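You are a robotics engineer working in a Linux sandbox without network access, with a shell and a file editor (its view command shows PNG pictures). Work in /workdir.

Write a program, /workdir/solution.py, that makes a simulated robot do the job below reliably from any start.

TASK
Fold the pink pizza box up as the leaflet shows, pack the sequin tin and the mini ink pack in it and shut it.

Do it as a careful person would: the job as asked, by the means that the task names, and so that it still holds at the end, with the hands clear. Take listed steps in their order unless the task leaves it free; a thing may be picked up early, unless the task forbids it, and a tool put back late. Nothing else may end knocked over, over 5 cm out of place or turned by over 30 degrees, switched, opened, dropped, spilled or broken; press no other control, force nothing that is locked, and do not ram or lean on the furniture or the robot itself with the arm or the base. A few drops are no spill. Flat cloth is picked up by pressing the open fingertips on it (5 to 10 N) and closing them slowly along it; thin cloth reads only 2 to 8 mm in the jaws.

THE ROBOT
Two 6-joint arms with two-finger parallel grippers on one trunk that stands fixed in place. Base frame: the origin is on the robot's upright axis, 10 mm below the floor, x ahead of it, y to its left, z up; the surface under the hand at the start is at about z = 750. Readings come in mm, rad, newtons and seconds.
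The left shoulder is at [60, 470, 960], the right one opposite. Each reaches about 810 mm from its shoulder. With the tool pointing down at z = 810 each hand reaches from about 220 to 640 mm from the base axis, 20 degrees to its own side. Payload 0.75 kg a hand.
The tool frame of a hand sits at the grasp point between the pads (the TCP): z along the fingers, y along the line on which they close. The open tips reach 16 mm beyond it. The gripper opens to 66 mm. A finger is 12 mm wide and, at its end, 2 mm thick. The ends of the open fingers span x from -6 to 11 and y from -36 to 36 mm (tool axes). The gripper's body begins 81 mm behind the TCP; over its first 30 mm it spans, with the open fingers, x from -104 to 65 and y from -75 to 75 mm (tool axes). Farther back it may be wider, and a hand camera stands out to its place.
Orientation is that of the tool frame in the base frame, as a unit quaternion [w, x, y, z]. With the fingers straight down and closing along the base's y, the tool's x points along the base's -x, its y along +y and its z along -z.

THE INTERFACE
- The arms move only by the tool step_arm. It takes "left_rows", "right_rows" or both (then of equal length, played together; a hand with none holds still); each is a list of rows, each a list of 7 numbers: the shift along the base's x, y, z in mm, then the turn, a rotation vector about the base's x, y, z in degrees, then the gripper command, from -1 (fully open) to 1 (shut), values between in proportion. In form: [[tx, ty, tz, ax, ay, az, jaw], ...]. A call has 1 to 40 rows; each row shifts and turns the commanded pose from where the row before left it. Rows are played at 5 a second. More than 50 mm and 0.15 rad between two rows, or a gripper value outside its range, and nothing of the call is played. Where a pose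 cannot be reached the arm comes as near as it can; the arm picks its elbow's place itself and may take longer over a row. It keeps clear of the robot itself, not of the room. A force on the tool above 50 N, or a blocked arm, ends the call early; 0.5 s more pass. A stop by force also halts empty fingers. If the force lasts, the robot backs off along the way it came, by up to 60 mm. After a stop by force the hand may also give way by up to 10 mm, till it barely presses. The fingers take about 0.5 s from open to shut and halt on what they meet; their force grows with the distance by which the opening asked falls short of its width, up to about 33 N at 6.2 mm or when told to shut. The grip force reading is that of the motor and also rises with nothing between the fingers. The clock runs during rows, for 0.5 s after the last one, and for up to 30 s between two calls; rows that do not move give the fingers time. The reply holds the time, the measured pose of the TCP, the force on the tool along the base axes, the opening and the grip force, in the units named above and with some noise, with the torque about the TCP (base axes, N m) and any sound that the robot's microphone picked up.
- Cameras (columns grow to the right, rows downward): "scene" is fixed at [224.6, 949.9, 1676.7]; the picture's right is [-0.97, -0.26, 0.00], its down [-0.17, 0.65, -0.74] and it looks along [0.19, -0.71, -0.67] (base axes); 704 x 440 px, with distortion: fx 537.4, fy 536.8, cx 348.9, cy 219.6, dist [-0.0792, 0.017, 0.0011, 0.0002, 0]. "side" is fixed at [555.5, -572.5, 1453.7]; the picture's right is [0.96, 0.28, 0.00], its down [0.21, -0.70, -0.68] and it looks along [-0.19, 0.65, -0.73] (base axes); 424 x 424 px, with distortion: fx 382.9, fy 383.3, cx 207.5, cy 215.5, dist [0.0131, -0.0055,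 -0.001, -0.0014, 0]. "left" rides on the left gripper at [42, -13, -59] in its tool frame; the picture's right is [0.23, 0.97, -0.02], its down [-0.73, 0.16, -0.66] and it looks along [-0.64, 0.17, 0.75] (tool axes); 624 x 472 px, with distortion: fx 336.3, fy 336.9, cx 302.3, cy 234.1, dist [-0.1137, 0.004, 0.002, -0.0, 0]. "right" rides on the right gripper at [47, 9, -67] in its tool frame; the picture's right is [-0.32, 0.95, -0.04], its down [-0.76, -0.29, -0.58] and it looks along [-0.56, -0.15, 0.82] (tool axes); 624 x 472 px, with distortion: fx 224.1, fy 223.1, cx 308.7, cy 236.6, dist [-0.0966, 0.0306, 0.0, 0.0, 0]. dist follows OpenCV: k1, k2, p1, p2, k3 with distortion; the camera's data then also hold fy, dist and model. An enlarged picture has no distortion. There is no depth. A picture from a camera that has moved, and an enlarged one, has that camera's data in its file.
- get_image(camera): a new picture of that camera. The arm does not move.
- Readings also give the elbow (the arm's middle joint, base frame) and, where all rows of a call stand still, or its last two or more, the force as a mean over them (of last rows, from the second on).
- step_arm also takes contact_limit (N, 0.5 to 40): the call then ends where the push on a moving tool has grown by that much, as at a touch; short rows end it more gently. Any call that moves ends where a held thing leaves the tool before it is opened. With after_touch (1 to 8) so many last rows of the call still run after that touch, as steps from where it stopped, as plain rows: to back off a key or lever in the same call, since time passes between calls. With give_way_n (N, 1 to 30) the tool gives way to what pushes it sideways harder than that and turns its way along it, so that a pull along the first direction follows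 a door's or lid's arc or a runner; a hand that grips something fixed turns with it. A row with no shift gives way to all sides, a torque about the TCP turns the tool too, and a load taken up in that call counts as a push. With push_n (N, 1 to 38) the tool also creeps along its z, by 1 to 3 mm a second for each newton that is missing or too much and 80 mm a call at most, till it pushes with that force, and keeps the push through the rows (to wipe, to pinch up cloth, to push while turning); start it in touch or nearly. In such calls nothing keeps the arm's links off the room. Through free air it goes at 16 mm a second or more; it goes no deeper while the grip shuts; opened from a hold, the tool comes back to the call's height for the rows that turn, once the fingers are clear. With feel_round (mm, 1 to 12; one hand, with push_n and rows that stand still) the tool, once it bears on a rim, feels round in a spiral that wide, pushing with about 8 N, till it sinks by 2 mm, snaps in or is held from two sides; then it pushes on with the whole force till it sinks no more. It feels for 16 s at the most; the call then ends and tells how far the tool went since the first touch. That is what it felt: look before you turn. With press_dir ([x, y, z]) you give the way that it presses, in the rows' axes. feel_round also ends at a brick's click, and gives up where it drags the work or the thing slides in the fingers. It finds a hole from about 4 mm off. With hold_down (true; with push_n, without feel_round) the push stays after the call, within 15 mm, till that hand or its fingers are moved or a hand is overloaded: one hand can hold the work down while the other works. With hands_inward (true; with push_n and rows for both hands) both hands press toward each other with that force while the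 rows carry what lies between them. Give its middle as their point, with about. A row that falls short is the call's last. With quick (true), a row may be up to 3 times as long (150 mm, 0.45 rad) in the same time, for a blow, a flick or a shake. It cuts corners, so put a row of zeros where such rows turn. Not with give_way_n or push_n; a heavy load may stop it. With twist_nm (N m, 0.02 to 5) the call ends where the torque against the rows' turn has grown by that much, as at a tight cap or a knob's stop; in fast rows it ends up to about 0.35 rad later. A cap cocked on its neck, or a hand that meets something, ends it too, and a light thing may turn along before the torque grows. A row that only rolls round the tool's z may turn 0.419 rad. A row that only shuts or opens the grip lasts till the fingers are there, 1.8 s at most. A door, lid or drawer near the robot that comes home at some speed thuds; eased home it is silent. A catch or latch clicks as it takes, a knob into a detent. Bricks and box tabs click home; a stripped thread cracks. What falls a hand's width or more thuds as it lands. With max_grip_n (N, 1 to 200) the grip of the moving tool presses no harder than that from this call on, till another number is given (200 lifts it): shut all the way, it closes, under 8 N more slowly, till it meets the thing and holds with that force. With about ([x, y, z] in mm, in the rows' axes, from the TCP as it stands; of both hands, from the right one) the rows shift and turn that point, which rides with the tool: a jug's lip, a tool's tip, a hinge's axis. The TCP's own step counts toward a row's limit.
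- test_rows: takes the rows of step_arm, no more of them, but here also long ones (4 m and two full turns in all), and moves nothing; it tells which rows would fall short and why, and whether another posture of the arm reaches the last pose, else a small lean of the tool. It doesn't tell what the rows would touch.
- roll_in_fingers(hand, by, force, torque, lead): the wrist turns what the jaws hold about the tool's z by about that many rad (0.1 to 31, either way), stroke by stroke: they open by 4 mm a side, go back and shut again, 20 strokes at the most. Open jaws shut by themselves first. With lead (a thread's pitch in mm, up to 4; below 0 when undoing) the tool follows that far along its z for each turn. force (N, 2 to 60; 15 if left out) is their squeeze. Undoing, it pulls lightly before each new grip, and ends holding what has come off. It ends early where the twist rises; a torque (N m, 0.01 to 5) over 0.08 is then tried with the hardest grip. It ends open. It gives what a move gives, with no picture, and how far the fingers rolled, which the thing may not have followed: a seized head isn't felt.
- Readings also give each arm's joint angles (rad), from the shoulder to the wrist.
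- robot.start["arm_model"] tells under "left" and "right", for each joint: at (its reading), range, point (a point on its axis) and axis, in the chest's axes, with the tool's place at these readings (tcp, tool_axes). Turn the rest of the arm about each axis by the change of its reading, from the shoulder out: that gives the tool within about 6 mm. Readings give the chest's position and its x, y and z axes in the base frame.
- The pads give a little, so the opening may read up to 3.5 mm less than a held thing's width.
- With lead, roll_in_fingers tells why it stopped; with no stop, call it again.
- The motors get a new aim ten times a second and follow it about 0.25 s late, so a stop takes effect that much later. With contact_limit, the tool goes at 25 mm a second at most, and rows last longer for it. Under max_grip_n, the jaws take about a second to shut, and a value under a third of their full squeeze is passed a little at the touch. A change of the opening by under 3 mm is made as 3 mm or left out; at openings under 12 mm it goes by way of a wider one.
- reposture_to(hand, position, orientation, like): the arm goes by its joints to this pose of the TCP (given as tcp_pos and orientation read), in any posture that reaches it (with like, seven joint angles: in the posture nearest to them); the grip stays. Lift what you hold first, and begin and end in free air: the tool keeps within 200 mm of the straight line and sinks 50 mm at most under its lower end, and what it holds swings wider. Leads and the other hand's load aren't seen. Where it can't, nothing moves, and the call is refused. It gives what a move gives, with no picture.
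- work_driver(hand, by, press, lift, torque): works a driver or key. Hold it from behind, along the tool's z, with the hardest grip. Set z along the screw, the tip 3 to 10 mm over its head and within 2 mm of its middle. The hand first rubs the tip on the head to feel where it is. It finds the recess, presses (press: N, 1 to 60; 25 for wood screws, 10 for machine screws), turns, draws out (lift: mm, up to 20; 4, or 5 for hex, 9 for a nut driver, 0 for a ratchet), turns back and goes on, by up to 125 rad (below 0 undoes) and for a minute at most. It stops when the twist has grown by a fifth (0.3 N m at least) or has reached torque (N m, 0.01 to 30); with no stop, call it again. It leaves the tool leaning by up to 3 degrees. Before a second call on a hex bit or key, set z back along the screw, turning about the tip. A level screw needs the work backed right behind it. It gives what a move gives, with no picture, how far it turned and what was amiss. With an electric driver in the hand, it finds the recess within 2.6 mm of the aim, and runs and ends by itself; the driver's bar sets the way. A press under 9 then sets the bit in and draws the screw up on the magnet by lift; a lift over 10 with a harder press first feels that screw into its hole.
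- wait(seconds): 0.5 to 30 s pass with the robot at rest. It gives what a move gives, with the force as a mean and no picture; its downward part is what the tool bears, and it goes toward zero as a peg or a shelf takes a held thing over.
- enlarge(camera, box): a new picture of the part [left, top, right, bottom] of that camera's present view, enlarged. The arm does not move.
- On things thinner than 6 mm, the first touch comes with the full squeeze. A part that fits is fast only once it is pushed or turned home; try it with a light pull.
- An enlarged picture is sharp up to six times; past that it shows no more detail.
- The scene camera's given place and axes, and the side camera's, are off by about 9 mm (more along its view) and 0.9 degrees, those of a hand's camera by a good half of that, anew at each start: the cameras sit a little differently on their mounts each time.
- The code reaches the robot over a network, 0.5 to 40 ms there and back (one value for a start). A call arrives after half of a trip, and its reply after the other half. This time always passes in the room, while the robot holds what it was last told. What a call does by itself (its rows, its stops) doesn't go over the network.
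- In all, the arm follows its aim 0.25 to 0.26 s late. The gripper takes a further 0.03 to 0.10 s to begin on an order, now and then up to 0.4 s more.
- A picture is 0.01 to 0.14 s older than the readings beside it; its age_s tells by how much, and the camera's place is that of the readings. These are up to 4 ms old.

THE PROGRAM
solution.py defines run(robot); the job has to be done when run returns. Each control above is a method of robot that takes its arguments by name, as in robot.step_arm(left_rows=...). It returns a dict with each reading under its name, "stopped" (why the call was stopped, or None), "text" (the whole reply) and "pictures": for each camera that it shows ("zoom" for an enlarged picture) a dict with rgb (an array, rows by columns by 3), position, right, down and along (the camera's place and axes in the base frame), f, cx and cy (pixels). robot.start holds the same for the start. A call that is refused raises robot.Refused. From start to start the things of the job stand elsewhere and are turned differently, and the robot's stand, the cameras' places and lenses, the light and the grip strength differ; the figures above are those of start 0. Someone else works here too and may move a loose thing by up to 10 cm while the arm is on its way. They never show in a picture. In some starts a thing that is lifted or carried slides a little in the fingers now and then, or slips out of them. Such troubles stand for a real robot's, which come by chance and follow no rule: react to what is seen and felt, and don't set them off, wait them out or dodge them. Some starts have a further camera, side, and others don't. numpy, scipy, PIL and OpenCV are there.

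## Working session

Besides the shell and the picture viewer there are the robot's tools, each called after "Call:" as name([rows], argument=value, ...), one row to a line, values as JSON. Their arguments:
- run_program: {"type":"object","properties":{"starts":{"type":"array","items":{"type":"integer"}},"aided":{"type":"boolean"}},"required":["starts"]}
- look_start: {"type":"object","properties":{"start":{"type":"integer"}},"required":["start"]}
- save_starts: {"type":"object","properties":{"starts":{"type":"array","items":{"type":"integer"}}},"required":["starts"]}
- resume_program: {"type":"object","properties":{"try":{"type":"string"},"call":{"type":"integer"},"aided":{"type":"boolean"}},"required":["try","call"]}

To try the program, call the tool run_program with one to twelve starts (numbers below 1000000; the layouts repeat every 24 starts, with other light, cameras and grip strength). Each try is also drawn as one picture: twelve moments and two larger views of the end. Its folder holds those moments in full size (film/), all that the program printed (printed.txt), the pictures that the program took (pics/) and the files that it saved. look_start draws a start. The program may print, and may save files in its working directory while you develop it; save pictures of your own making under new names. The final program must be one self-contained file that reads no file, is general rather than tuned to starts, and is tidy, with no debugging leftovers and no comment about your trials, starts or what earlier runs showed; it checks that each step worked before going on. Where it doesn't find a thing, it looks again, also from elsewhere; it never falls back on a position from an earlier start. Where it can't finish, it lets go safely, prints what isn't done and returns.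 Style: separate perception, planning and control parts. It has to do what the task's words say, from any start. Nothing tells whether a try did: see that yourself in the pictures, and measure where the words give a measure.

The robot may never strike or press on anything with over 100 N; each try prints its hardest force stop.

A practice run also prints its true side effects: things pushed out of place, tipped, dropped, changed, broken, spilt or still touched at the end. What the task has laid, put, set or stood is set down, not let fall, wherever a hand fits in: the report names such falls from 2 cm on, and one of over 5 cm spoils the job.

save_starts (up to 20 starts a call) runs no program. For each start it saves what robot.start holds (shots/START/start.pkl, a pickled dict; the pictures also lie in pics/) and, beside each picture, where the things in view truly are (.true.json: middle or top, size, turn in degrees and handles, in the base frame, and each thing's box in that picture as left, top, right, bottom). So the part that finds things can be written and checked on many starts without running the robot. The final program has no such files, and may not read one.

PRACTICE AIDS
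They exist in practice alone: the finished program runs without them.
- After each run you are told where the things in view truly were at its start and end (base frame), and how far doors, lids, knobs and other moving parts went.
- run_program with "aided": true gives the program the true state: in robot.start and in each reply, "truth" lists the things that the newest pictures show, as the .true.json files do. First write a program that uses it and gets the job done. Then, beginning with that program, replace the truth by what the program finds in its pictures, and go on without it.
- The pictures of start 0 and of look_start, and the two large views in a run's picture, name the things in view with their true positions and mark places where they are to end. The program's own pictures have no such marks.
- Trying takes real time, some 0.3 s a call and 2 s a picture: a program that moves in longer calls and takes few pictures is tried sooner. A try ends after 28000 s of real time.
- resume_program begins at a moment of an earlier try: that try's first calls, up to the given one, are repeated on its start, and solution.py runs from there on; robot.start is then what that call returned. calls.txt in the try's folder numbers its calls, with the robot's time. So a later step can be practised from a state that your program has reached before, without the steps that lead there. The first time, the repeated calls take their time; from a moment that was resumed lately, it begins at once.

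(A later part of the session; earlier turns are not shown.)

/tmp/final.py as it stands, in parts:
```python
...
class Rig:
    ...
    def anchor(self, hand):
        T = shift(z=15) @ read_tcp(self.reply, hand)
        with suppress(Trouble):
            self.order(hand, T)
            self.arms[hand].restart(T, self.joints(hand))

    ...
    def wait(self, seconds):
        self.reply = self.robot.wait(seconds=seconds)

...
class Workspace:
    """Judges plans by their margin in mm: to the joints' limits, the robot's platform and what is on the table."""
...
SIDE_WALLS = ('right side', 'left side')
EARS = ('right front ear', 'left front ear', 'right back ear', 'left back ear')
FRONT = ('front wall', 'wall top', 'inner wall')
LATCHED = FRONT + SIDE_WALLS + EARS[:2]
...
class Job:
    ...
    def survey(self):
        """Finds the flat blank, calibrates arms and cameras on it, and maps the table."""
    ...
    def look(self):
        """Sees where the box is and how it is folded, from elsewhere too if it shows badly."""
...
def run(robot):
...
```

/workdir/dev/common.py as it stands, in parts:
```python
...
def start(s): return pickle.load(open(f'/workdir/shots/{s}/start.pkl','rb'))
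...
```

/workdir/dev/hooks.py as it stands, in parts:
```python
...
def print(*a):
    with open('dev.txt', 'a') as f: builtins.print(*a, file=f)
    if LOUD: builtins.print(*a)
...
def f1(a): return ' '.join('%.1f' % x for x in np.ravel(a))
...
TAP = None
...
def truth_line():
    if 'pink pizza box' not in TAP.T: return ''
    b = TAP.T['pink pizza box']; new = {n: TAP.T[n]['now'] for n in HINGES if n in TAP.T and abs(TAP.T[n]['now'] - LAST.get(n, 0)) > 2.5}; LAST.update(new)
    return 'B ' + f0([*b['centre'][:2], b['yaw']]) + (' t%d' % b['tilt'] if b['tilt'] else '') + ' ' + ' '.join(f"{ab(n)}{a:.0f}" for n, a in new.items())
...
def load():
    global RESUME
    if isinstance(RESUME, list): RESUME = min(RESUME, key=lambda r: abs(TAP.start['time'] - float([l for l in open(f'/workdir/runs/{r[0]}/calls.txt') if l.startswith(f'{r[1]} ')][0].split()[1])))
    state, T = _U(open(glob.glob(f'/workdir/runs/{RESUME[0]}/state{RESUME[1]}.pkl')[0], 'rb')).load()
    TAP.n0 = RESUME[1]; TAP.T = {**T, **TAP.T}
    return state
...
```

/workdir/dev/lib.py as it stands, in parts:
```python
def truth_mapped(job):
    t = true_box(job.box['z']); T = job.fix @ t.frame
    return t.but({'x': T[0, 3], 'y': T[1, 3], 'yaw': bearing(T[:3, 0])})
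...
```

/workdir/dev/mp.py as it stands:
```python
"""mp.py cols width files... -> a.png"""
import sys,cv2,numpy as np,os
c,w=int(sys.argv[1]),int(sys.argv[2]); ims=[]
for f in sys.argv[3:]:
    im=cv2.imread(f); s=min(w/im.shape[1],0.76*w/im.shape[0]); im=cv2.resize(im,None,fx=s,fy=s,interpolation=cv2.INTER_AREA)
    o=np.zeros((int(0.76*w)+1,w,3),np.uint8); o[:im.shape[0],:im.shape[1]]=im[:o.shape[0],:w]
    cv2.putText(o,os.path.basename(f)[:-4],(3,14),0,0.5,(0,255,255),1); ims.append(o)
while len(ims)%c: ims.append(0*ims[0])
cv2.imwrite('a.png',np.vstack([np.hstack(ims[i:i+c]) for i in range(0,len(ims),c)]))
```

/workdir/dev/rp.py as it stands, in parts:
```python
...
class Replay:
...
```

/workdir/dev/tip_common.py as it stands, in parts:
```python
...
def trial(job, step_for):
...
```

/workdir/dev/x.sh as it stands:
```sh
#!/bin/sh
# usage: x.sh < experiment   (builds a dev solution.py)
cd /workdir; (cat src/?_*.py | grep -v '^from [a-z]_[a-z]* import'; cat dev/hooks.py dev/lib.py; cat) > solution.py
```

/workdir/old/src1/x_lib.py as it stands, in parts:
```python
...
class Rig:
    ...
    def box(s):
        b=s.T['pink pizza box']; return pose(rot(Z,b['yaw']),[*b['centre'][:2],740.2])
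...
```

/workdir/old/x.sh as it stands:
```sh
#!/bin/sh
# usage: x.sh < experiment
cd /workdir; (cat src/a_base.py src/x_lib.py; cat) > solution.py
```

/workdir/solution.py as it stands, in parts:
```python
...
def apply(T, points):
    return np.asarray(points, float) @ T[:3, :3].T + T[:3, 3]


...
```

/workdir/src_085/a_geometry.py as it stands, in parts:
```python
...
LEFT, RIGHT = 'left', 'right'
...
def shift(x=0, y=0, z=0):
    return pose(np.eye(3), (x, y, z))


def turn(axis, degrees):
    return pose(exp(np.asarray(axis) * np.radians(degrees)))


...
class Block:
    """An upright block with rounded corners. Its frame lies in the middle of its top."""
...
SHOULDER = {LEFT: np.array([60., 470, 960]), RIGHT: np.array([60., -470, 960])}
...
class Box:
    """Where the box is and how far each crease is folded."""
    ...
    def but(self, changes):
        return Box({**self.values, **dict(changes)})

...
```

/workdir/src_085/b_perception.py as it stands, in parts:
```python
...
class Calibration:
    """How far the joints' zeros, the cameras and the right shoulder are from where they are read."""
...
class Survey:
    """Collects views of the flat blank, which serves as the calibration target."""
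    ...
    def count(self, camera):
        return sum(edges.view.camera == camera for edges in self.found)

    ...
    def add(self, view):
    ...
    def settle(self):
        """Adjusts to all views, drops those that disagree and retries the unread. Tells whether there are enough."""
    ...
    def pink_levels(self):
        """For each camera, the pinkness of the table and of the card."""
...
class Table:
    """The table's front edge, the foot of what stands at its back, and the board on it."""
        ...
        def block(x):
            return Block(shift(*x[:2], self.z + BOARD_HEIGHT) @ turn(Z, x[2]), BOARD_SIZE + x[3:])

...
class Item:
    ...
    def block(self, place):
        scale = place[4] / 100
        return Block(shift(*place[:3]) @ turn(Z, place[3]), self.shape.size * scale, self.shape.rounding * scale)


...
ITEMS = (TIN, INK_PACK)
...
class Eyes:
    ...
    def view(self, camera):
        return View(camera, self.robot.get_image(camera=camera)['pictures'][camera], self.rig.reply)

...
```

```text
truly, at the start (base frame, mm): pink pizza box middle [309.0, 43.0, 738.0], turned -7.0 degrees; sequin tin middle [443.0, -301.0, 752.0], turned -84.0 degrees; pink pizza box inside top [310.0, 45.0, 739.0], turned -7.0 degrees; mini ink pack middle [332.0, -324.0, 753.0], turned 147.0 degrees; pink pizza box front wall middle [299.0, -47.0, 738.0], turned to -0.0 degrees (shut 90.0, open 0.0); pink pizza box wall top middle [295.0, -75.0, 738.0], turned to -0.0 degrees (shut 90.0, open 0.0); pink pizza box inner wall middle [292.0, -103.0, 738.0], turned to -0.0 degrees (shut 90.0, open 0.0); pink pizza box left front ear middle [193.0, -35.0, 738.0], turned to -0.0 degrees (shut 90.0, open 0.0); pink pizza box left side middle [203.0, 56.0,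 738.0], turned to -0.0 degrees (shut 90.0, open 0.0); pink pizza box right front ear middle [405.0, -60.0, 738.0], turned to -0.0 degrees (shut 90.0, open 0.0); pink pizza box right side middle [416.0, 31.0, 738.0], turned to -0.0 degrees (shut 90.0, open 0.0); pink pizza box back wall middle [320.0, 133.0, 738.0], turned to -0.0 degrees (shut 90.0, open 0.0); pink pizza box left back ear middle [214.0, 145.0, 738.0], turned to 0.0 degrees (shut 90.0, open 0.0); pink pizza box right back ear middle [426.0, 120.0, 738.0], turned to 0.0 degrees (shut 90.0, open 0.0); pink pizza box lid middle [330.0, 220.0, 738.0], turned to 0.0 degrees (shut 90.0, open 0.0); small project board middle [382.0, -301.0, 741.0], turned 96.0 degrees
truly, at the end (base frame, mm): pink pizza box middle [340.0, 112.0, 738.0], turned -7.0 degrees; sequin tin middle [370.0, 117.0, 747.0], turned -83.0 degrees; pink pizza box inside top [340.0, 114.0, 739.0], turned -7.0 degrees; mini ink pack middle [307.0, 119.0, 748.0], turned 86.0 degrees; small project board middle [382.0, -301.0, 741.0], turned 96.0 degrees; pink pizza box back wall middle [347.0, 177.0, 764.0], turned to 87.8 degrees (shut 90.0, open 0.0); pink pizza box left back ear middle [294.0, 181.0, 764.0], turned to 89.5 degrees (shut 90.0, open 0.0); pink pizza box right back ear middle [400.0, 168.0, 764.0], turned to 89.5 degrees (shut 90.0, open 0.0); pink pizza box lid middle [340.0, 118.0, 787.0], turned to 95.0 degrees (shut 90.0, open 0.0); pink pizza box wall top middle [332.0, 50.0, 790.0], turned to 95.6 degrees (shut 90.0, open 0.0); pink pizza box left lid wing middle [263.0, 125.0, 767.0], turned to 89.6 degrees (shut 90.0, open 0.0); pink pizza box right lid wing middle [416.0, 106.0, 767.0], turned to 92.0 degrees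 (shut 90.0, open 0.0); purple dotty washi roll middle [260.0, -555.0, 745.0], turned -66.0 degrees; pink pizza box left side middle [259.0, 122.0, 764.0], turned to 89.8 degrees (shut 90.0, open 0.0); pink pizza box front wall middle [332.0, 48.0, 764.0], turned to 89.5 degrees (shut 90.0, open 0.0); pink pizza box right side middle [420.0, 103.0, 764.0], turned to 90.4 degrees (shut 90.0, open 0.0)
truly, parts that move: pink pizza box front wall turns from 90 (shut) to 0 (open) degrees: -0 at the start, -3.5 to 90.5 on the way, 89.5 at the end; pink pizza box wall top turns from 90 (shut) to 0 (open) degrees: -0 at the start, -4.8 to 97 on the way, 95.6 at the end; pink pizza box inner wall turns from 90 (shut) to 0 (open) degrees: -0 at the start, -4.7 to 129.1 on the way, 83.6 at the end; pink pizza box left front ear turns from 90 (shut) to 0 (open) degrees: -0 at the start, -0.3 to 149 on the way, 89.6 at the end; pink pizza box left side turns from 90 (shut) to 0 (open) degrees: -0 at the start, -0 to 136.1 on the way, 89.8 at the end; pink pizza box right front ear turns from 90 (shut) to 0 (open) degrees: -0 at the start, -0.7 to 149.5 on the way, 89.6 at the end; pink pizza box right side turns from 90 (shut) to 0 (open) degrees: -0 at the start, -0 to 135.8 on the way, 90.4 at the end; pink pizza box back wall turns from 90 (shut) to 0 (open) degrees: -0 at the start, -0.7 to 90.5 on the way, 87.8 at the end
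The box is folded, packed and shut.

start 258: the program ran to its end; ended at 1524 s after 703 calls; force stops 0; side effects: none; picture: runs/085_start258/film.png
truly, at the start (base frame, mm): pink pizza box middle [453.0, -5.0, 746.0], turned 5.0 degrees; sequin tin middle [440.0, -311.0, 762.0], turned -104.0 degrees; pink pizza box inside top [453.0, -4.0, 747.0], turned 5.0 degrees; mini ink pack middle [393.0, -227.0, 763.0], turned -105.0 degrees; pink pizza box left back ear middle [338.0, 75.0, 746.0], turned to 0.0 degrees (shut 90.0, open 0.0); pink pizza box left lid wing middle [340.0, 166.0, 746.0], turned to 0.0 degrees (shut 90.0, open 0.0); pink pizza box left side middle [346.0, -15.0, 746.0], turned to 0.0 degrees (shut 90.0, open 0.0); pink pizza box back wall middle [445.0, 85.0, 746.0], turned to 0.0 degrees (shut 90.0, open 0.0); pink pizza box lid middle [437.0, 172.0, 746.0], turned to -0.0 degrees (shut 90.0, open 0.0); pink pizza box left front ear middle [355.0, -106.0, 746.0], turned to -0.0 degrees (shut 90.0, open 0.0); pink pizza box lid flap middle [429.0, 254.0, 746.0], turned to 0.0 degrees (shut 90.0, open 0.0); pink pizza box right back ear middle [551.0, 94.0, 746.0], turned to -0.0 degrees (shut 90.0, open 0.0); teal dotty washi roll middle [401.0, -568.0, 753.0], turned -115.0 degrees; pink pizza box front wall middle [461.0, -96.0, 746.0], turned to -0.0 degrees (shut 90.0, open 0.0); pink pizza box right lid wing middle [533.0, 184.0, 746.0], turned to 0.0 degrees (shut 90.0, open 0.0); small project board middle [415.0, -263.0, 750.0], turned 30.0 degrees
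truly, at the end (base frame, mm): pink pizza box middle [383.0, 106.0, 746.0], turned -7.0 degrees; sequin tin middle [413.0, 109.0, 756.0], turned -112.0 degrees; pink pizza box inside top [383.0, 107.0, 747.0], turned -7.0 degrees; mini ink pack middle [353.0, 113.0, 755.0], turned -97.0 degrees; small project board middle [410.0, -265.0, 749.0], turned 29.0 degrees; pink pizza box left back ear middle [338.0, 174.0, 772.0], turned to 89.5 degrees (shut 90.0, open 0.0); pink pizza box back wall middle [391.0, 171.0, 772.0], turned to 87.8 degrees (shut 90.0, open 0.0); pink pizza box lid middle [383.0, 111.0, 795.0], turned to 95.0 degrees (shut 90.0, open 0.0); pink pizza box right back ear middle [443.0, 161.0, 771.0], turned to 89.5 degrees (shut 90.0, open 0.0); pink pizza box left lid wing middle [306.0, 119.0, 775.0], turned to 90.3 degrees (shut 90.0, open 0.0); pink pizza box wall top middle [375.0, 44.0, 798.0], turned to 95.5 degrees (shut 90.0, open 0.0); pink pizza box left side middle [302.0, 116.0, 772.0], turned to 89.8 degrees (shut 90.0, open 0.0); purple dotty washi roll middle [285.0, -542.0, 753.0], turned -66.0 degrees; pink pizza box front wall middle [374.0, 41.0, 772.0], turned to 89.5 degrees (shut 90.0, open 0.0); pink pizza box inner wall middle [375.0, 46.0, 772.0], turned to 83.8 degrees (shut 90.0, open 0.0); pink pizza box left front ear middle [323.0, 50.0, 772.0], turned to 89.6 degrees (shut 90.0, open 0.0)
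truly, parts that move: pink pizza box left back ear turns from 90 (shut) to 0 (open) degrees: 0 at the start, 0 to 146 on the way, 89.5 at the end; pink pizza box left lid wing turns from 90 (shut) to 0 (open) degrees: 0 at the start, 0 to 151.4 on the way, 90.3 at the end; pink pizza box left side turns from 90 (shut) to 0 (open) degrees: 0 at the start, 0 to 136.3 on the way, 89.8 at the end; pink pizza box back wall turns from 90 (shut) to 0 (open) degrees: 0 at the start, -1.3 to 90.5 on the way, 87.8 at the end; pink pizza box lid turns from 90 (shut) to 0 (open) degrees: -0 at the start, -7.7 to 95.1 on the way, 95 at the end; pink pizza box left front ear turns from 90 (shut) to 0 (open) degrees: -0 at the start, -1.3 to 150.2 on the way, 89.6 at the end; pink pizza box lid flap turns from 90 (shut) to 0 (open) degrees: 0 at the start, -21.9 to 100 on the way, 84.7 at the end; pink pizza box right back ear turns from 90 (shut) to 0 (open) degrees: -0 at the start, -0 to 150.1 on the way, 89.5 at the end
The box is folded, packed and shut.
```

```bash
cd /workdir/dev; ls ../runs/085_start249/film; for s in 249 250 251 252 253 254 255 256 257 258; do ls ../runs/085_start$s/pics/*zoom.png | sort -t/ -k5 -n | tail -3 | head -1; done > /tmp/l; cat /tmp/l | tr '\n' ' '; python3 mp.py 5 380 $(cat /tmp/l)
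```

```text
00_0s.png
01_36s.png
02_103s.png
03_159s.png
04_240s.png
05_363s.png
06_578s.png
07_824s.png
08_1041s.png
09_1222s.png
10_1495s.png
11_1598s.png
../runs/085_start249/pics/770_zoom.png ../runs/085_start250/pics/707_zoom.png ../runs/085_start251/pics/734_zoom.png ../runs/085_start252/pics/742_zoom.png ../runs/085_start253/pics/732_zoom.png ../runs/085_start254/pics/1041_zoom.png ../runs/085_start255/pics/718_zoom.png ../runs/085_start256/pics/694_zoom.png ../runs/085_start257/pics/577_zoom.png ../runs/085_start258/pics/758_zoom.png 
```

View /workdir/dev/a.png

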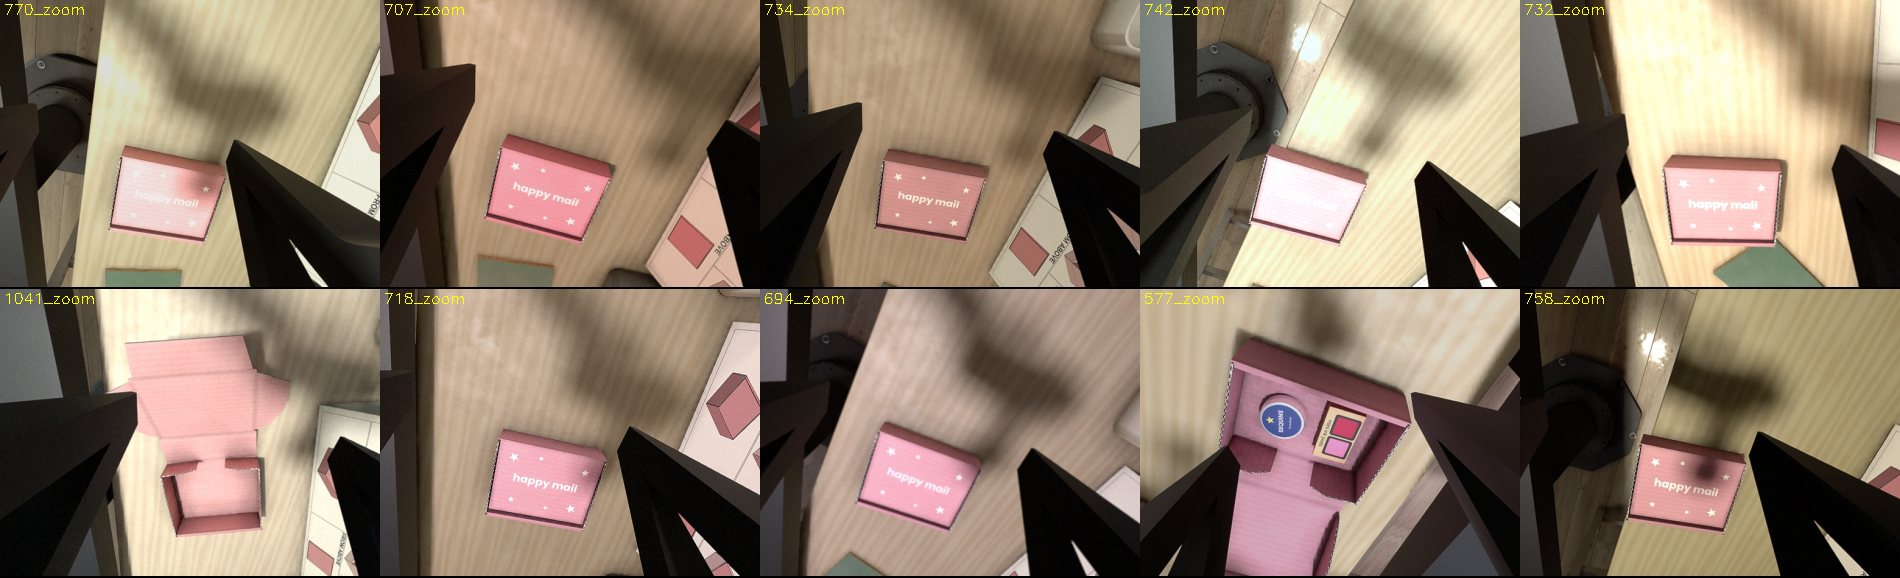

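View /workdir/runs/085_start249/film.png

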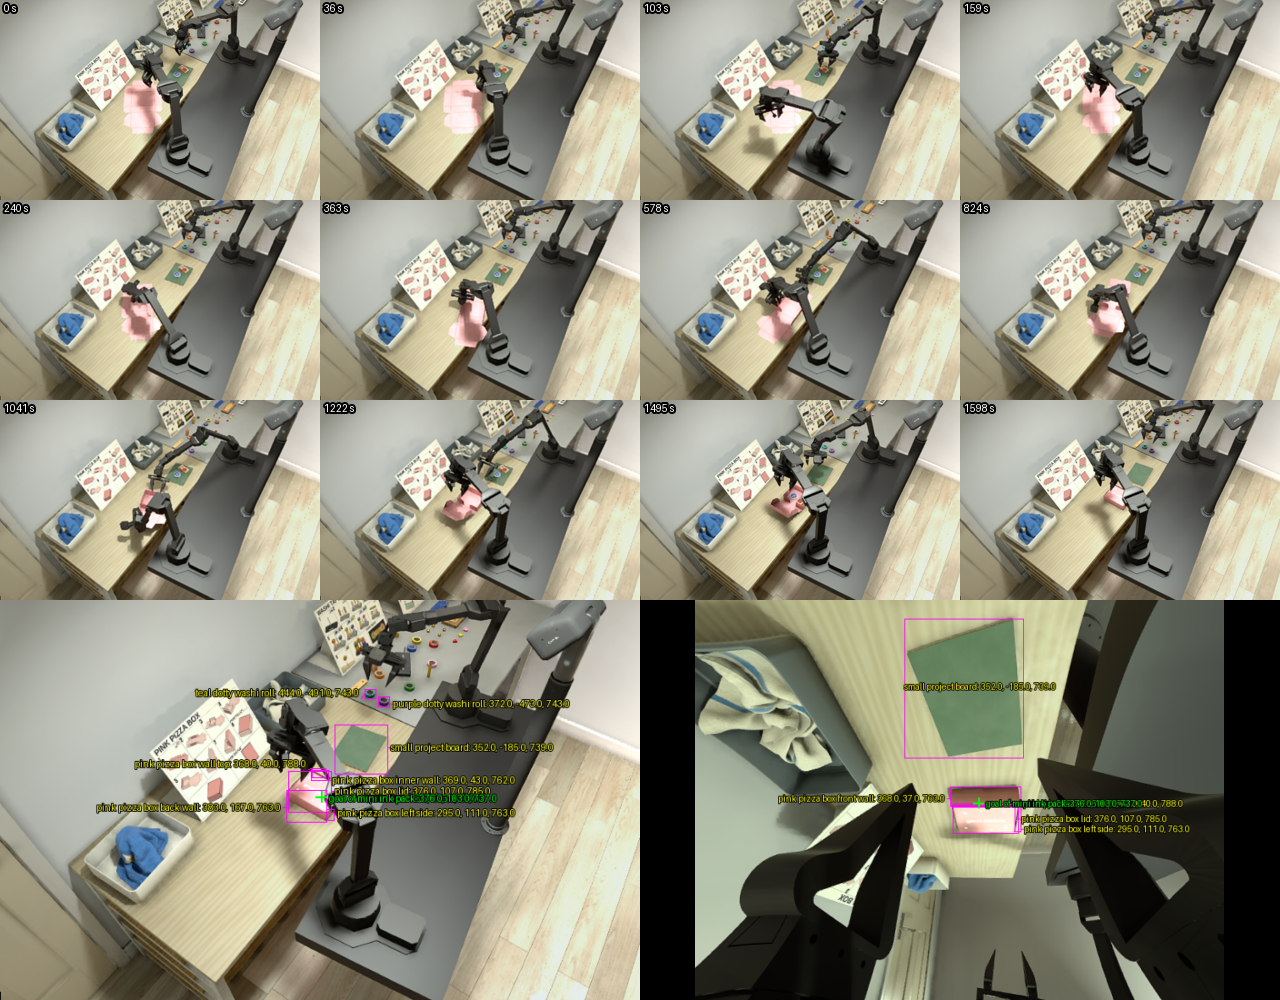

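```bash
cd /workdir/dev; cat pics.py; R=../runs/085_start254; head -3 $R/calls.txt | cut -c1-200; grep -n -i "wait\|stop\|reposture" $R/calls.txt | cut -d: -f2- | cut -c1-60 | awk '{printf "%s:%s:%s ",$1,$2,substr($4,1,4)}'; ls $R
```

```text
"""pics.py cols width RUN:a-b ... : pictures of these calls -> dev/a.png"""
import sys,pickle,glob,cv2,numpy as np
c,w=int(sys.argv[1]),int(sys.argv[2]);h=w*3//4;ims=[]
for arg in sys.argv[3:]:
    run,*rgs=arg.split(':'); d=glob.glob(f'/workdir/runs/{run}')[0]
    log=pickle.load(open(d+'/log.pkl','rb'))
    import re; m=re.search(r"^RESUME ?= ?.*start%s', ?(\d+)\)"%d.split("start")[-1],open(d+'/solution.py').read(),re.M); n0=int(m.group(1)) if m else 0
    for rg in rgs:
        a,b=(list(map(int,rg.split('-')))*2)[:2]
        for i in range(a,b+1):
            n,k,r=log[i-n0]
            if n not in('enlarge','get_image'): continue
            im=list(r['pictures'].values())[0]['rgb'][:,:,::-1]
            s=min(w/im.shape[1],h/im.shape[0]); im=cv2.resize(im,None,fx=s,fy=s,interpolation=cv2.INTER_AREA)[:h,:w]
            o=np.zeros((h,w,3),np.uint8);o[:im.shape[0],:im.shape[1]]=im; cv2.putText(o,f"{run} {i} {k['camera']}",(3,14),0,.5,(0,255,255));ims.append(o)
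    del log
while len(ims)%c: ims.append(ims[0]*0)
cv2.imwrite('/workdir/dev/a.png',np.vstack([np.hstack(ims[i:i+c]) for i in range(0,len(ims),c)]))
1 0.9 s reposture_to
2 4.4 s step_arm
3 5.2 s reposture_to
1:0.9:repo 3:5.2:repo 90:167.3:wait 105:202.6:wait 119:237.6:wait 172:337.2:wait 174:339.6:repo 175:340.4:repo 202:396.0:wait 216:432.8:wait 249:508.1:wait 264:549.8:wait 279:591.0:wait 294:635.3:wait 312:684.3:wait 314:686.7:repo 315:687.4:repo 337:739.3:wait 428:897.8:repo 429:899.1:repo 430:899.9:repo 536:1086.5:wait 538:1089.7:repo 539:1090.5:repo 583:1162.4:repo 685:1308.8:repo 689:1314.6:repo 693:1319.7:repo 772:1452.2:repo 773:1453.5:repo 774:1454.3:repo 879:1620.0:repo 883:1624.9:repo 884:1625.6:repo 983:1788.7:repo 984:1789.5:repo calls.txt
film
film.png
pics
printed.txt
solution.py
```

```bash
cd /workdir/dev; R=../runs/085_start254; cmp ../solution.py $R/solution.py && echo same; cat > pm.py <<'E'
"""pm.py RUN a b: picture files of an unaided run by call number"""
import sys,glob,os
d=glob.glob('/workdir/runs/'+sys.argv[1])[0]
calls=[l.split() for l in open(d+'/calls.txt')]; pc=[c for c in calls if c[3] in('get_image','enlarge')]
fs=sorted((f for f in glob.glob(d+'/pics/*.png') if not os.path.basename(f).startswith('000')),key=lambda f:int(os.path.basename(f).split('_')[0]))
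if len(fs)!=len(pc): print(len(fs),len(pc),file=sys.stderr)
print(' '.join('%s=%s'%(c[0],os.path.basename(f)[:-4]) for c,f in zip(pc,fs) if int(sys.argv[2])<=int(c[0])<=int(sys.argv[3])))
E
python3 pm.py 085_start254 290 600
```

```text
same
290=332_zoom 299=342_zoom 300=343_right 301=344_zoom 306=350_left 307=351_zoom 321=366_zoom 322=367_zoom 323=368_zoom 326=371_left 327=372_zoom 332=377_right 333=378_zoom 343=389_zoom 344=390_zoom 345=391_zoom 348=394_left 349=395_scene 355=401_left 356=402_zoom 357=403_zoom 360=406_left 361=407_zoom 367=413_left 368=414_zoom 373=420_right 374=421_zoom 404=452_left 405=453_zoom 416=464_zoom 417=465_zoom 418=466_zoom 419=467_zoom 420=468_zoom 421=469_zoom 424=472_left 425=473_zoom 434=483_zoom 435=484_zoom 436=485_zoom 439=488_zoom 440=489_zoom 441=490_zoom 444=493_zoom 445=494_zoom 446=495_zoom 447=496_zoom 448=497_zoom 449=498_zoom 452=501_zoom 453=502_zoom 454=503_zoom 457=507_left 458=508_zoom 464=514_zoom 465=515_zoom 466=516_zoom 469=519_left 470=520_zoom 476=526_left 477=527_zoom 482=532_right 483=533_zoom 511=562_left 512=563_zoom 524=575_zoom 525=576_zoom 526=577_zoom 527=578_zoom 528=579_zoom 529=580_zoom 532=584_left 533=585_zoom 544=596_zoom 545=597_zoom 546=598_zoom 549=601_zoom 550=602_zoom 551=603_zoom 554=606_zoom 555=607_zoom 556=608_zoom 557=609_zoom 558=610_zoom 559=611_zoom 562=615_zoom 563=616_zoom 564=617_zoom 567=620_left 568=621_zoom 574=627_left 575=628_zoom 580=633_right 581=634_zoom
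```

```bash
cd /workdir/dev; P=../runs/085_start254/pics; python3 mp.py 4 460 $P/{389_zoom,401_left,413_left,420_right,452_left,464_zoom,465_zoom,472_left,483_zoom,484_zoom,485_zoom,575_zoom}.png
```

```text
(no output)
```

View /workdir/dev/a.png

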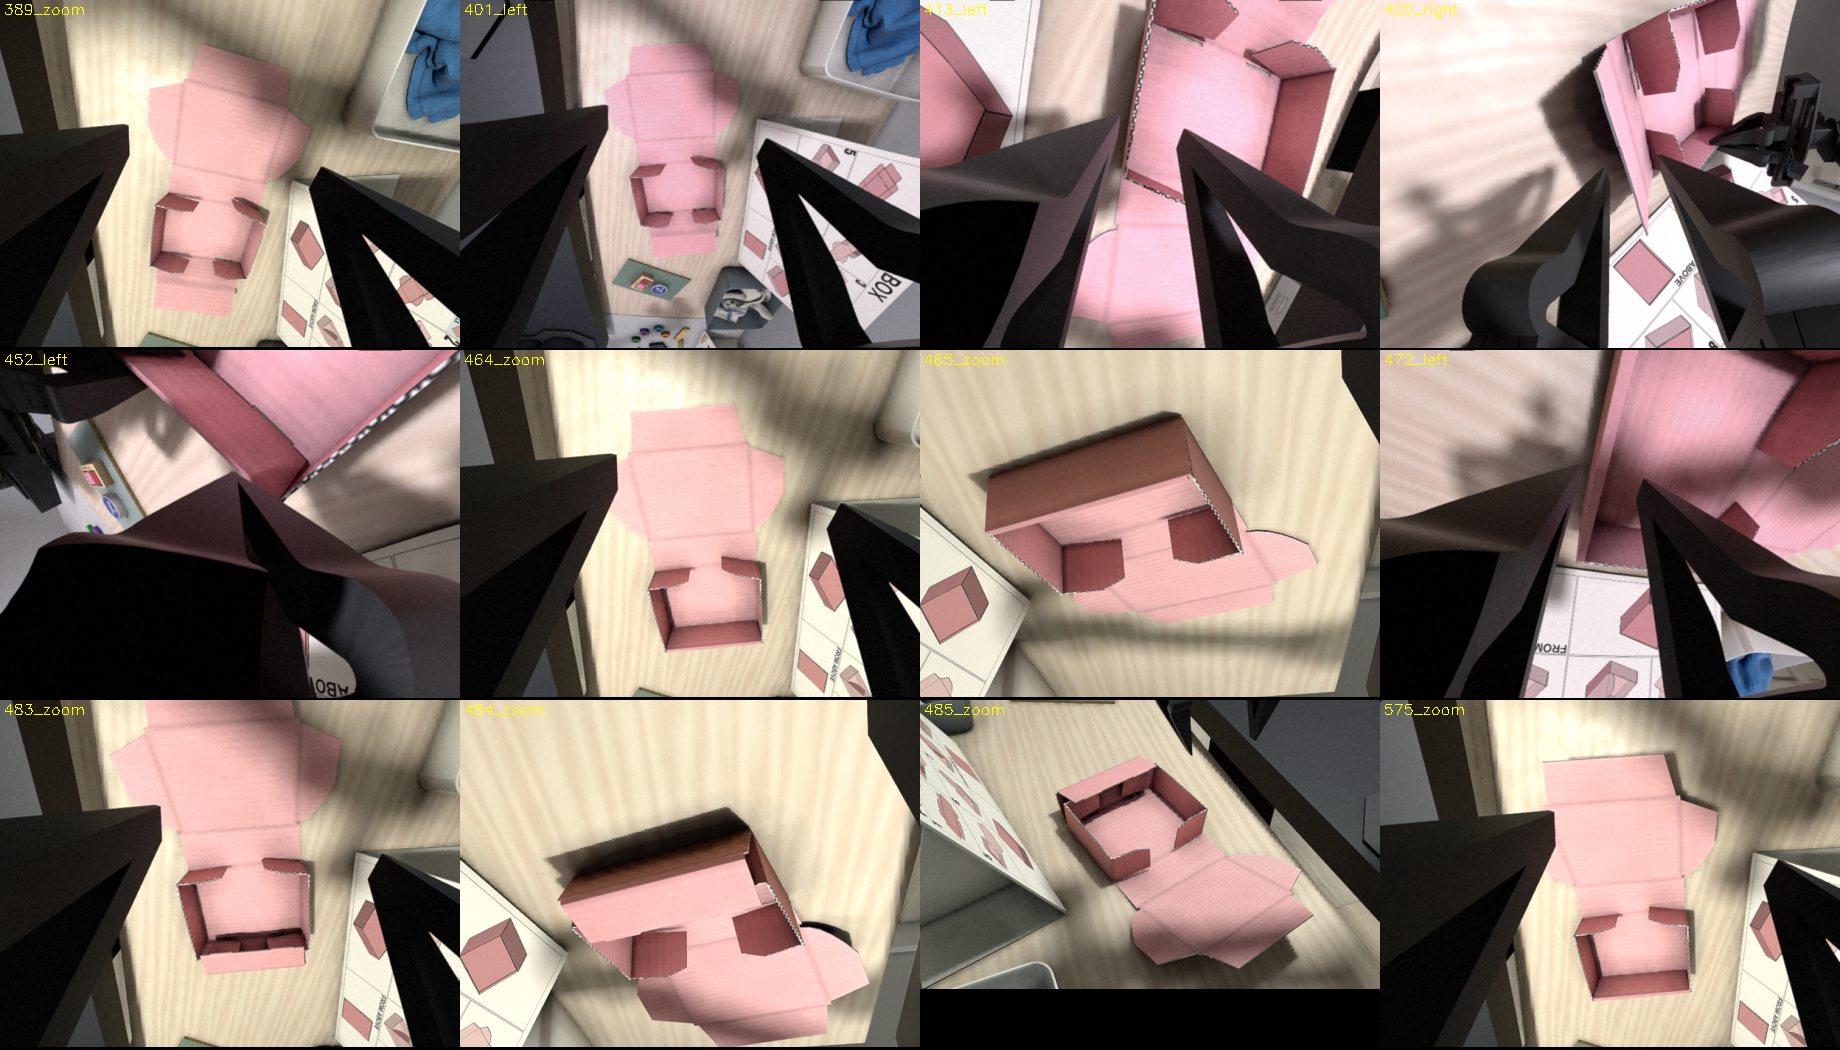

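Call:
save_starts(starts=[254])

```text
shots/254: start.pkl, pics/000_scene.true.json, pics/000_right.true.json, pics/000_left.true.json, pics/000_side.true.json
```

```bash
cd /workdir/dev; cat tip_common.py; sed -n '/^class Eyes/,$p' ../src/b_perception.py; grep -n "ear" ../src/a_geometry.py; for r in ../runs/0{69,70,76,84}_*; do python3 - $r <<'E'
import sys,re
t=open(sys.argv[1]+'/dev.txt').read()
if 'roll_inner_wall done' in t:
    a,b=t.split('roll_inner_wall done')[:2]; b=b.split('fold_back_wall done')[0]
    g=lambda k,s:(re.findall(r' %s(\d+)'%k,s) or ['?'])[-1]
    print(sys.argv[1][8:],*[k+g(k,a) for k in('LBE','RBE')],'->BW'+g('BW',b),'n%d'%(b.count('crease back')+b.count('Trying')),end='; ')
E
done
```

```text
RESUME=[('070_start107',672),('070_start109',857)]
def tline(job, tag):
    rig=job.rig; T=TAP.T; B=job.box.frame[:3,:3]; b=T['pink pizza box']
    print(TAP.n, tag, 'e', f0(B.T@rig.miss(LEFT)), 'r%.1f' % np.degrees(B.T@difference(rig.target(LEFT), rig.where(LEFT))[1])[0], 'F', f0(B.T@rig.reply['left_force']), 'w%.1f/%.0f'%(rig.width(LEFT),rig.squeeze(LEFT)), 'c', f0(B.T@(np.array(b['centre'])-job.c0)), 't%d'%b['tilt'], ' '.join('%s%.0f'%(ab(n),T[n]['now']) for n in ('front wall','wall top','back wall','lid')))
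def trial(job, step_for):
    job.c0=np.array(TAP.T['pink pizza box']['centre'],float)
    step=job.make_room(lambda box:[step_for(box)])[0]
    job.c0=np.array(TAP.T['pink pizza box']['centre'],float)
    take,tip,back=job.begin(step); rig=job.rig
    rig.move(LEFT,*take); tline(job,'take')
    for i in (0,1,2,3,4,5,7,10,13,16):
        j={5:7,7:10,10:13,13:16,16:99}.get(i,i+1)
        rig.move(LEFT,*tip[i:j]); tline(job,'tip%d'%i)
    rig.wait(12); tline(job,'held')
    for i in range(0,len(back),4):
        rig.move(LEFT,*back[i:i+4]); tline(job,'back%d'%i)
class Eyes:
    """Takes pictures."""

    def __init__(self, robot, rig):
        self.robot, self.rig = robot, rig
        self.calibration, self.pink_levels = Calibration(), {}
        self.wide = {camera: View(camera, picture, robot.start) for camera, picture in robot.start['pictures'].items()}
        self.fixed = [camera for camera in self.wide if camera not in SHOULDER]

    def view(self, camera):
        return View(camera, self.robot.get_image(camera=camera)['pictures'][camera], self.rig.reply)

    def close_up(self, camera, points, margin=45):
        """A view that is enlarged round these points."""
        wide = self.wide[camera]
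        T = self.calibration.seat(wide)
        if camera in SHOULDER:
            T = self.calibration.hand(camera, self.rig.joints(camera)) @ T
        uv = wide.project(T, points)
        pad = margin * wide.focal[0] / np.linalg.norm(points.mean(0) - T[:3, 3])
        share = max(((np.ptp(uv, axis=0) + 2 * pad) / wide.size).max(), 1 / 6)
        if share > 0.75:
            return self.view(camera)
        size = wide.size * share
        corner = np.clip((uv.min(0) + uv.max(0) - size) / 2, 0, wide.size - size)
        reply = self.robot.enlarge(camera=camera, box=[int(v) for v in (*corner, *(corner + size))])
        return View(camera, reply['pictures']['zoom'], self.rig.reply)

    def tracker(self, cameras, corners, margin):
        views = [self.close_up(camera, corners, margin) for camera in cameras if camera in self.pink_levels]
        return Tracker(views, self.calibration, self.pink_levels, corners.mean(0))
35:def bearing(v):
84:    """Fingers down, the camera looking along `yaw`, the wrist leaning to the bearing `toward`."""
93:        self.top, self.yaw = frame[:3, 3], bearing(frame[:3, 0])
231:        panels[side + ' front ear'] = piece(wall, (81, -62.3), -90, [
233:        panels[side + ' back ear'] = piece(wall, (81, 62.3), 90, [
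069_start10 LBE86 RBE86 ->BW35 n1; 069_start121 LBE88 RBE90 ->BW36 n1; 069_start21 LBE87 RBE90 ->BW36 n1; 069_start24 LBE88 RBE87 ->BW38 n1; 069_start28 LBE87 RBE90 ->BW37 n1; 069_start3 LBE87 RBE86 ->BW35 n1; 069_start30 LBE87 RBE88 ->BW37 n1; 069_start31 LBE88 RBE90 ->BW36 n1; 069_start33 LBE88 RBE90 ->BW37 n1; 069_start47 LBE87 RBE90 ->BW37 n1; 069_start98 LBE88 RBE89 ->BW35 n1; 070_start100 LBE89 RBE89 ->BW35 n1; 070_start101 LBE88 RBE90 ->BW36 n1; 070_start107 LBE88 RBE80 ->BW36 n1; 070_start108 LBE89 RBE84 ->BW37 n1; 070_start109 LBE87 RBE77 ->BW11 n1; 070_start110 LBE88 RBE87 ->BW36 n1; 070_start111 LBE87 RBE89 ->BW35 n1; 070_start112 LBE87 RBE89 ->BW37 n1; 070_start114 LBE87 RBE89 ->BW36 n1; 070_start115 LBE88 RBE82 ->BW36 n4; 070_start30 LBE89 RBE90 ->BW37 n1; 070_start32 LBE88 RBE90 ->BW36 n1; 076_start107 LBE88 RBE71 ->BW40 n3; 076_start108 LBE89 RBE89 ->BW38 n1; 076_start109 LBE87 RBE87 ->BW38 n1; 076_start115 LBE88 RBE89 ->BW38 n1; 076_start127 LBE87 RBE90 ->BW34 n1; 076_start138 LBE87 RBE90 ->BW39 n1; 076_start145 LBE88 RBE88 ->BW36 n1; 076_start157 LBE88 RBE88 ->BW36 n1; 084_start240 LBE88 RBE89 ->BW35 n1; 084_start246 LBE89 RBE89 ->BW36 n1; 084_start248 LBE88 RBE88 ->BW36 n1; 
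```

```bash
cd /workdir/dev; cat > mkstate.py <<'E'
"""mkstate.py RUN: plain-data survey result of an unaided run -> RUN/survey.pkl"""
from rp import *
R=Replay(sys.argv[1]); sv=Survey()
for i in R.nums[:18+len(R.wide)-2]: sv.add(R.view(i))
print(sv.settle(), sv.count(LEFT), sv.count(RIGHT)); t=Table(sv); d=dict(t.__dict__); d['board']=(t.board.frame,t.board.size)
pickle.dump((sv.calibration.errors,sv.pink_levels(),sv.blank.values,d),open(R.d+'/survey.pkl','wb'))
print([round(sv.blank[k],1) for k in('x','y','z','yaw')])
E
python3 mkstate.py 085_start254
cat > adopt.py <<'E'
def adopt(robot, run, call, true_start):
    """a Job for resuming an unaided run (mkstate.py first)"""
    TAP.n0 = call; start = pickle.load(open('/workdir/shots/%s/start.pkl' % run.split('start')[1], 'rb'))
    errors, levels, blank, d = pickle.load(open(f'/workdir/runs/{run}/survey.pkl', 'rb'))
    robot.start = start; job = Job(robot); rig = job.rig; rig.reply = robot.wait(seconds=0.5)
    job.eyes.calibration, job.eyes.pink_levels = Calibration(errors), levels; rig.adopt(job.eyes.calibration)
    table = Table.__new__(Table); table.__dict__.update(d); table.board = Block(*d['board']); job.space = Workspace(rig.arms, table)
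    job.fix = shift(blank['x'] - true_start[0], blank['y'] - true_start[1], blank['z'] - true_start[2])
    for hand in SHOULDER: rig.anchor(hand)
    for cam in job.eyes.wide: robot.get_image(camera=cam)
    job.box = truth_mapped(type('j', (), {'box': Box(blank), 'fix': job.fix})); job.fit = 1; print('adopted', truth_line())
    for it in ITEMS:
        t = TAP.T[it.name]; job.space.things[it] = it.block(job.fix @ shift(*t['centre'][:2], t['foot_top_z'][1]) @ turn(Z, t['yaw']))
    job.loose = {*SIDE_WALLS, *EARS, *FRONT}
    return job
E
grep -n "def block" -A4 ../src/b_perception.py; sed -n 222,250p ../src/a_geometry.py
(cat adopt.py; sed 1d tip_common.py | sed "s/'back wall','lid')))/'back wall','lid','left back ear','right back ear','left side','right side')))/"; cat <<'E'
def main(robot):
    job = adopt(robot, '085_start254', 421, (399, 142, 736))
    job.box = job.box.but(dict.fromkeys(LATCHED, 90)); job.loose -= {*LATCHED}
    job.look(); print('ears seen', f1([job.box[n] for n in EARS[2:]]), 'true', f1([TAP.T[n]['now'] for n in EARS[2:]]))
    trial(job, tipping_step)
E
) | ./x.sh
```

```text
True 9 9
[np.float64(396.1), np.float64(139.6), np.float64(735.1), np.float64(1.0)]
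369:        def block(x):
370-            return Block(shift(*x[:2], self.z + BOARD_HEIGHT) @ turn(Z, x[2]), BOARD_SIZE + x[3:])
371-
372-        def spot(yaw):
373-            beside = Block(shift(), BOARD_SIZE).beside(stamp(160, self.CELL, yaw))
--
490:    def block(self, place):
491-        scale = place[4] / 100
492-        return Block(shift(*place[:3]) @ turn(Z, place[3]), self.shape.size * scale, self.shape.rounding * scale)
493-
494-
              'lid': strip('back wall', 116.7, 77.2, 238.6, 77.2, (0, 1, 2, 3)),
              'lid flap': strip('lid', 238.6, 73.7, 282.7, 61.7, (0,))}
    for side, s in SIDES.items():
        def piece(parent, pivot, outward, corners, creases):
            return Panel(parent, (s * pivot[0], pivot[1]), outward,
                         [(s * x, y) for x, y in corners], creases)
        wall = side + ' side'
        panels[wall] = piece('base', (81, 0), 90 - 90 * s,
                             [(81, -62.3), (81, 62.3), (133, 62.3), (133, -62.3)], (0, 1, 3))
        panels[side + ' front ear'] = piece(wall, (81, -62.3), -90, [
            (83.5, -62.3), (131.7, -62.3), (131.7, -101), (122, -121.6), (83.5, -121.6)], (0,))
        panels[side + ' back ear'] = piece(wall, (81, 62.3), 90, [
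            (83.5, 62.3), (131.7, 62.3), (131.7, 99.5), (122, 119), (83.5, 119)], (0,))
        panels[side + ' lid wing'] = piece('lid', (77.2, 116.7), 90 - 90 * s, [
            (77.2, 233.8), (77.2, 121.6), (86, 123.2), (95.8, 129.2), (105.3, 139.8), (114.3, 153.8),
            (122.9, 170.8), (122.9, 216.3)], (0,))
    return panels


PANELS = make_panels()
HINGES = [name for name in PANELS if name != 'base']
CORNER_COUNTS = np.cumsum([len(panel.corners) for panel in PANELS.values()])


def hanging_on(names):
    """These panels and all that move with them."""
    found = []
    for name in HINGES:
        if name in names or PANELS[name].parent in found:
```

```bash
cd /workdir/dev; sed -i "s/it.block(job.fix @ shift(\*t\['centre'\]\[:2\], t\['foot_top_z'\]\[1\]) @ turn(Z, t\['yaw'\]))/it.block([*apply(job.fix, [*t['centre'][:2], t['foot_top_z'][1]]), t['yaw'], 100])/" adopt.py
sed -i "1d; s/'back wall','lid')))/'back wall','lid','left back ear','right back ear','left side','right side')))/" tip_common.py
(cat adopt.py tip_common.py; cat <<'E'
def main(robot):
    job = adopt(robot, '085_start254', 421, (399, 142, 736))
    job.box = job.box.but(dict.fromkeys(LATCHED, 90)); job.loose -= {*LATCHED}
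    job.look(); print('ears seen', f1([job.box[n] for n in EARS[2:]]), 'true', f1([TAP.T[n]['now'] for n in EARS[2:]]))
    trial(job, tipping_step)
E
) | ./x.sh; grep -c "apply(job.fix" ../solution.py
```

```text
1
```

Call:
resume_program(try="085_start254", call=421, aided=true)

```text
start 254: the program ran to its end; ended at 908 s after 29 calls; force stops 1, the hardest at 50 N; side effects: swap box front is still touched; swap box inner is still touched; picture: runs/087_start254/film.png
truly, at the start (base frame, mm): pink pizza box middle [399.0, 142.0, 736.0], turned 1.0 degrees; sequin tin middle [368.0, -232.0, 751.0], turned -52.0 degrees; pink pizza box inside top [399.0, 144.0, 737.0], turned 1.0 degrees; mini ink pack middle [313.0, -201.0, 751.0], turned -121.0 degrees; small project board middle [340.0, -218.0, 739.0], turned 66.0 degrees; pink pizza box left side middle [292.0, 140.0, 736.0], turned to -0.0 degrees (shut 90.0, open 0.0); pink pizza box left front ear middle [294.0, 49.0, 736.0], turned to -0.0 degrees (shut 90.0, open 0.0); pink pizza box left back ear middle [291.0, 230.0, 736.0], turned to 0.0 degrees (shut 90.0, open 0.0); pink pizza box front wall middle [401.0, 52.0, 736.0], turned to -0.0 degrees (shut 90.0, open 0.0); pink pizza box back wall middle [398.0, 233.0, 736.0], turned to -0.0 degrees (shut 90.0, open 0.0); pink pizza box wall top middle [402.0, 23.0, 736.0], turned to -0.0 degrees (shut 90.0, open 0.0); pink pizza box inner wall middle [402.0, -5.0, 736.0], turned to -0.0 degrees (shut 90.0, open 0.0); pink pizza box right side middle [506.0, 144.0, 736.0], turned to -0.0 degrees (shut 90.0, open 0.0); pink pizza box left lid wing middle [299.0, 322.0, 736.0], turned to 0.0 degrees (shut 90.0, open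 0.0); pink pizza box lid middle [396.0, 320.0, 736.0], turned to 0.0 degrees (shut 90.0, open 0.0); pink pizza box right front ear middle [508.0, 53.0, 736.0], turned to -0.0 degrees (shut 90.0, open 0.0)
truly, at the end (base frame, mm): pink pizza box middle [375.0, 244.0, 824.0], turned 12.0 degrees; sequin tin middle [368.0, -232.0, 751.0], turned -52.0 degrees; pink pizza box inside top [375.0, 245.0, 824.0], turned 12.0 degrees; mini ink pack middle [313.0, -201.0, 751.0], turned -121.0 degrees; pink pizza box inner wall middle [376.0, 240.0, 891.0], turned to 125.0 degrees (shut 90.0, open 0.0); pink pizza box front wall middle [377.0, 235.0, 893.0], turned to 90.5 degrees (shut 90.0, open 0.0); pink pizza box wall top middle [372.0, 260.0, 905.0], turned to 54.5 degrees (shut 90.0, open 0.0); pink pizza box left side middle [291.0, 250.0, 837.0], turned to 89.1 degrees (shut 90.0, open 0.0); pink pizza box right side middle [451.0, 283.0, 837.0], turned to 88.0 degrees (shut 90.0, open 0.0); pink pizza box left back ear middle [312.0, 286.0, 782.0], turned to 87.5 degrees (shut 90.0, open 0.0); pink pizza box right back ear middle [418.0, 310.0, 779.0], turned to 79.7 degrees (shut 90.0, open 0.0); pink pizza box back wall middle [365.0, 295.0, 752.0], turned to 22.9 degrees (shut 90.0, open 0.0); pink pizza box lid middle [348.0, 375.0, 736.0], turned to 37.7 degrees (shut 90.0, open 0.0); pink pizza box left lid wing middle [253.0, 359.0, 736.0], turned to 0.6 degrees (shut 90.0, open 0.0); pink pizza box right lid wing middle [443.0, 398.0, 737.0], turned to 1.0 degrees (shut 90.0, open 0.0); pink pizza box lid flap middle [332.0, 456.0, 736.0], turned to 0.1 degrees (shut 90.0, open 0.0)
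truly, parts that move: pink pizza box left side turns from 90 (shut) to 0 (open) degrees: -0 at the start, -0 to 135.3 on the way, 89.1 at the end; pink pizza box left front ear turns from 90 (shut) to 0 (open) degrees: -0 at the start, -0.1 to 146.8 on the way, 89.6 at the end; pink pizza box left back ear turns from 90 (shut) to 0 (open) degrees: 0 at the start, -0.4 to 148.6 on the way, 87.5 at the end; pink pizza box front wall turns from 90 (shut) to 0 (open) degrees: -0 at the start, -2.1 to 90.5 on the way, 90.5 at the end; pink pizza box back wall turns from 90 (shut) to 0 (open) degrees: -0 at the start, -1.1 to 22.9 on the way, 22.9 at the end; pink pizza box wall top turns from 90 (shut) to 0 (open) degrees: -0 at the start, -4.6 to 87.5 on the way, 54.5 at the end; pink pizza box inner wall turns from 90 (shut) to 0 (open) degrees: -0 at the start, -4.8 to 125.6 on the way, 125 at the end; pink pizza box right side turns from 90 (shut) to 0 (open) degrees: -0 at the start, -0 to 136.6 on the way, 88 at the end
aise Trouble(fault)
<run_path>.Trouble: stopped in row 3 (left hand): the force on the tool passed its limit at 50 N (the readings are from after the stop); the commanded pose is now the measured one
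```

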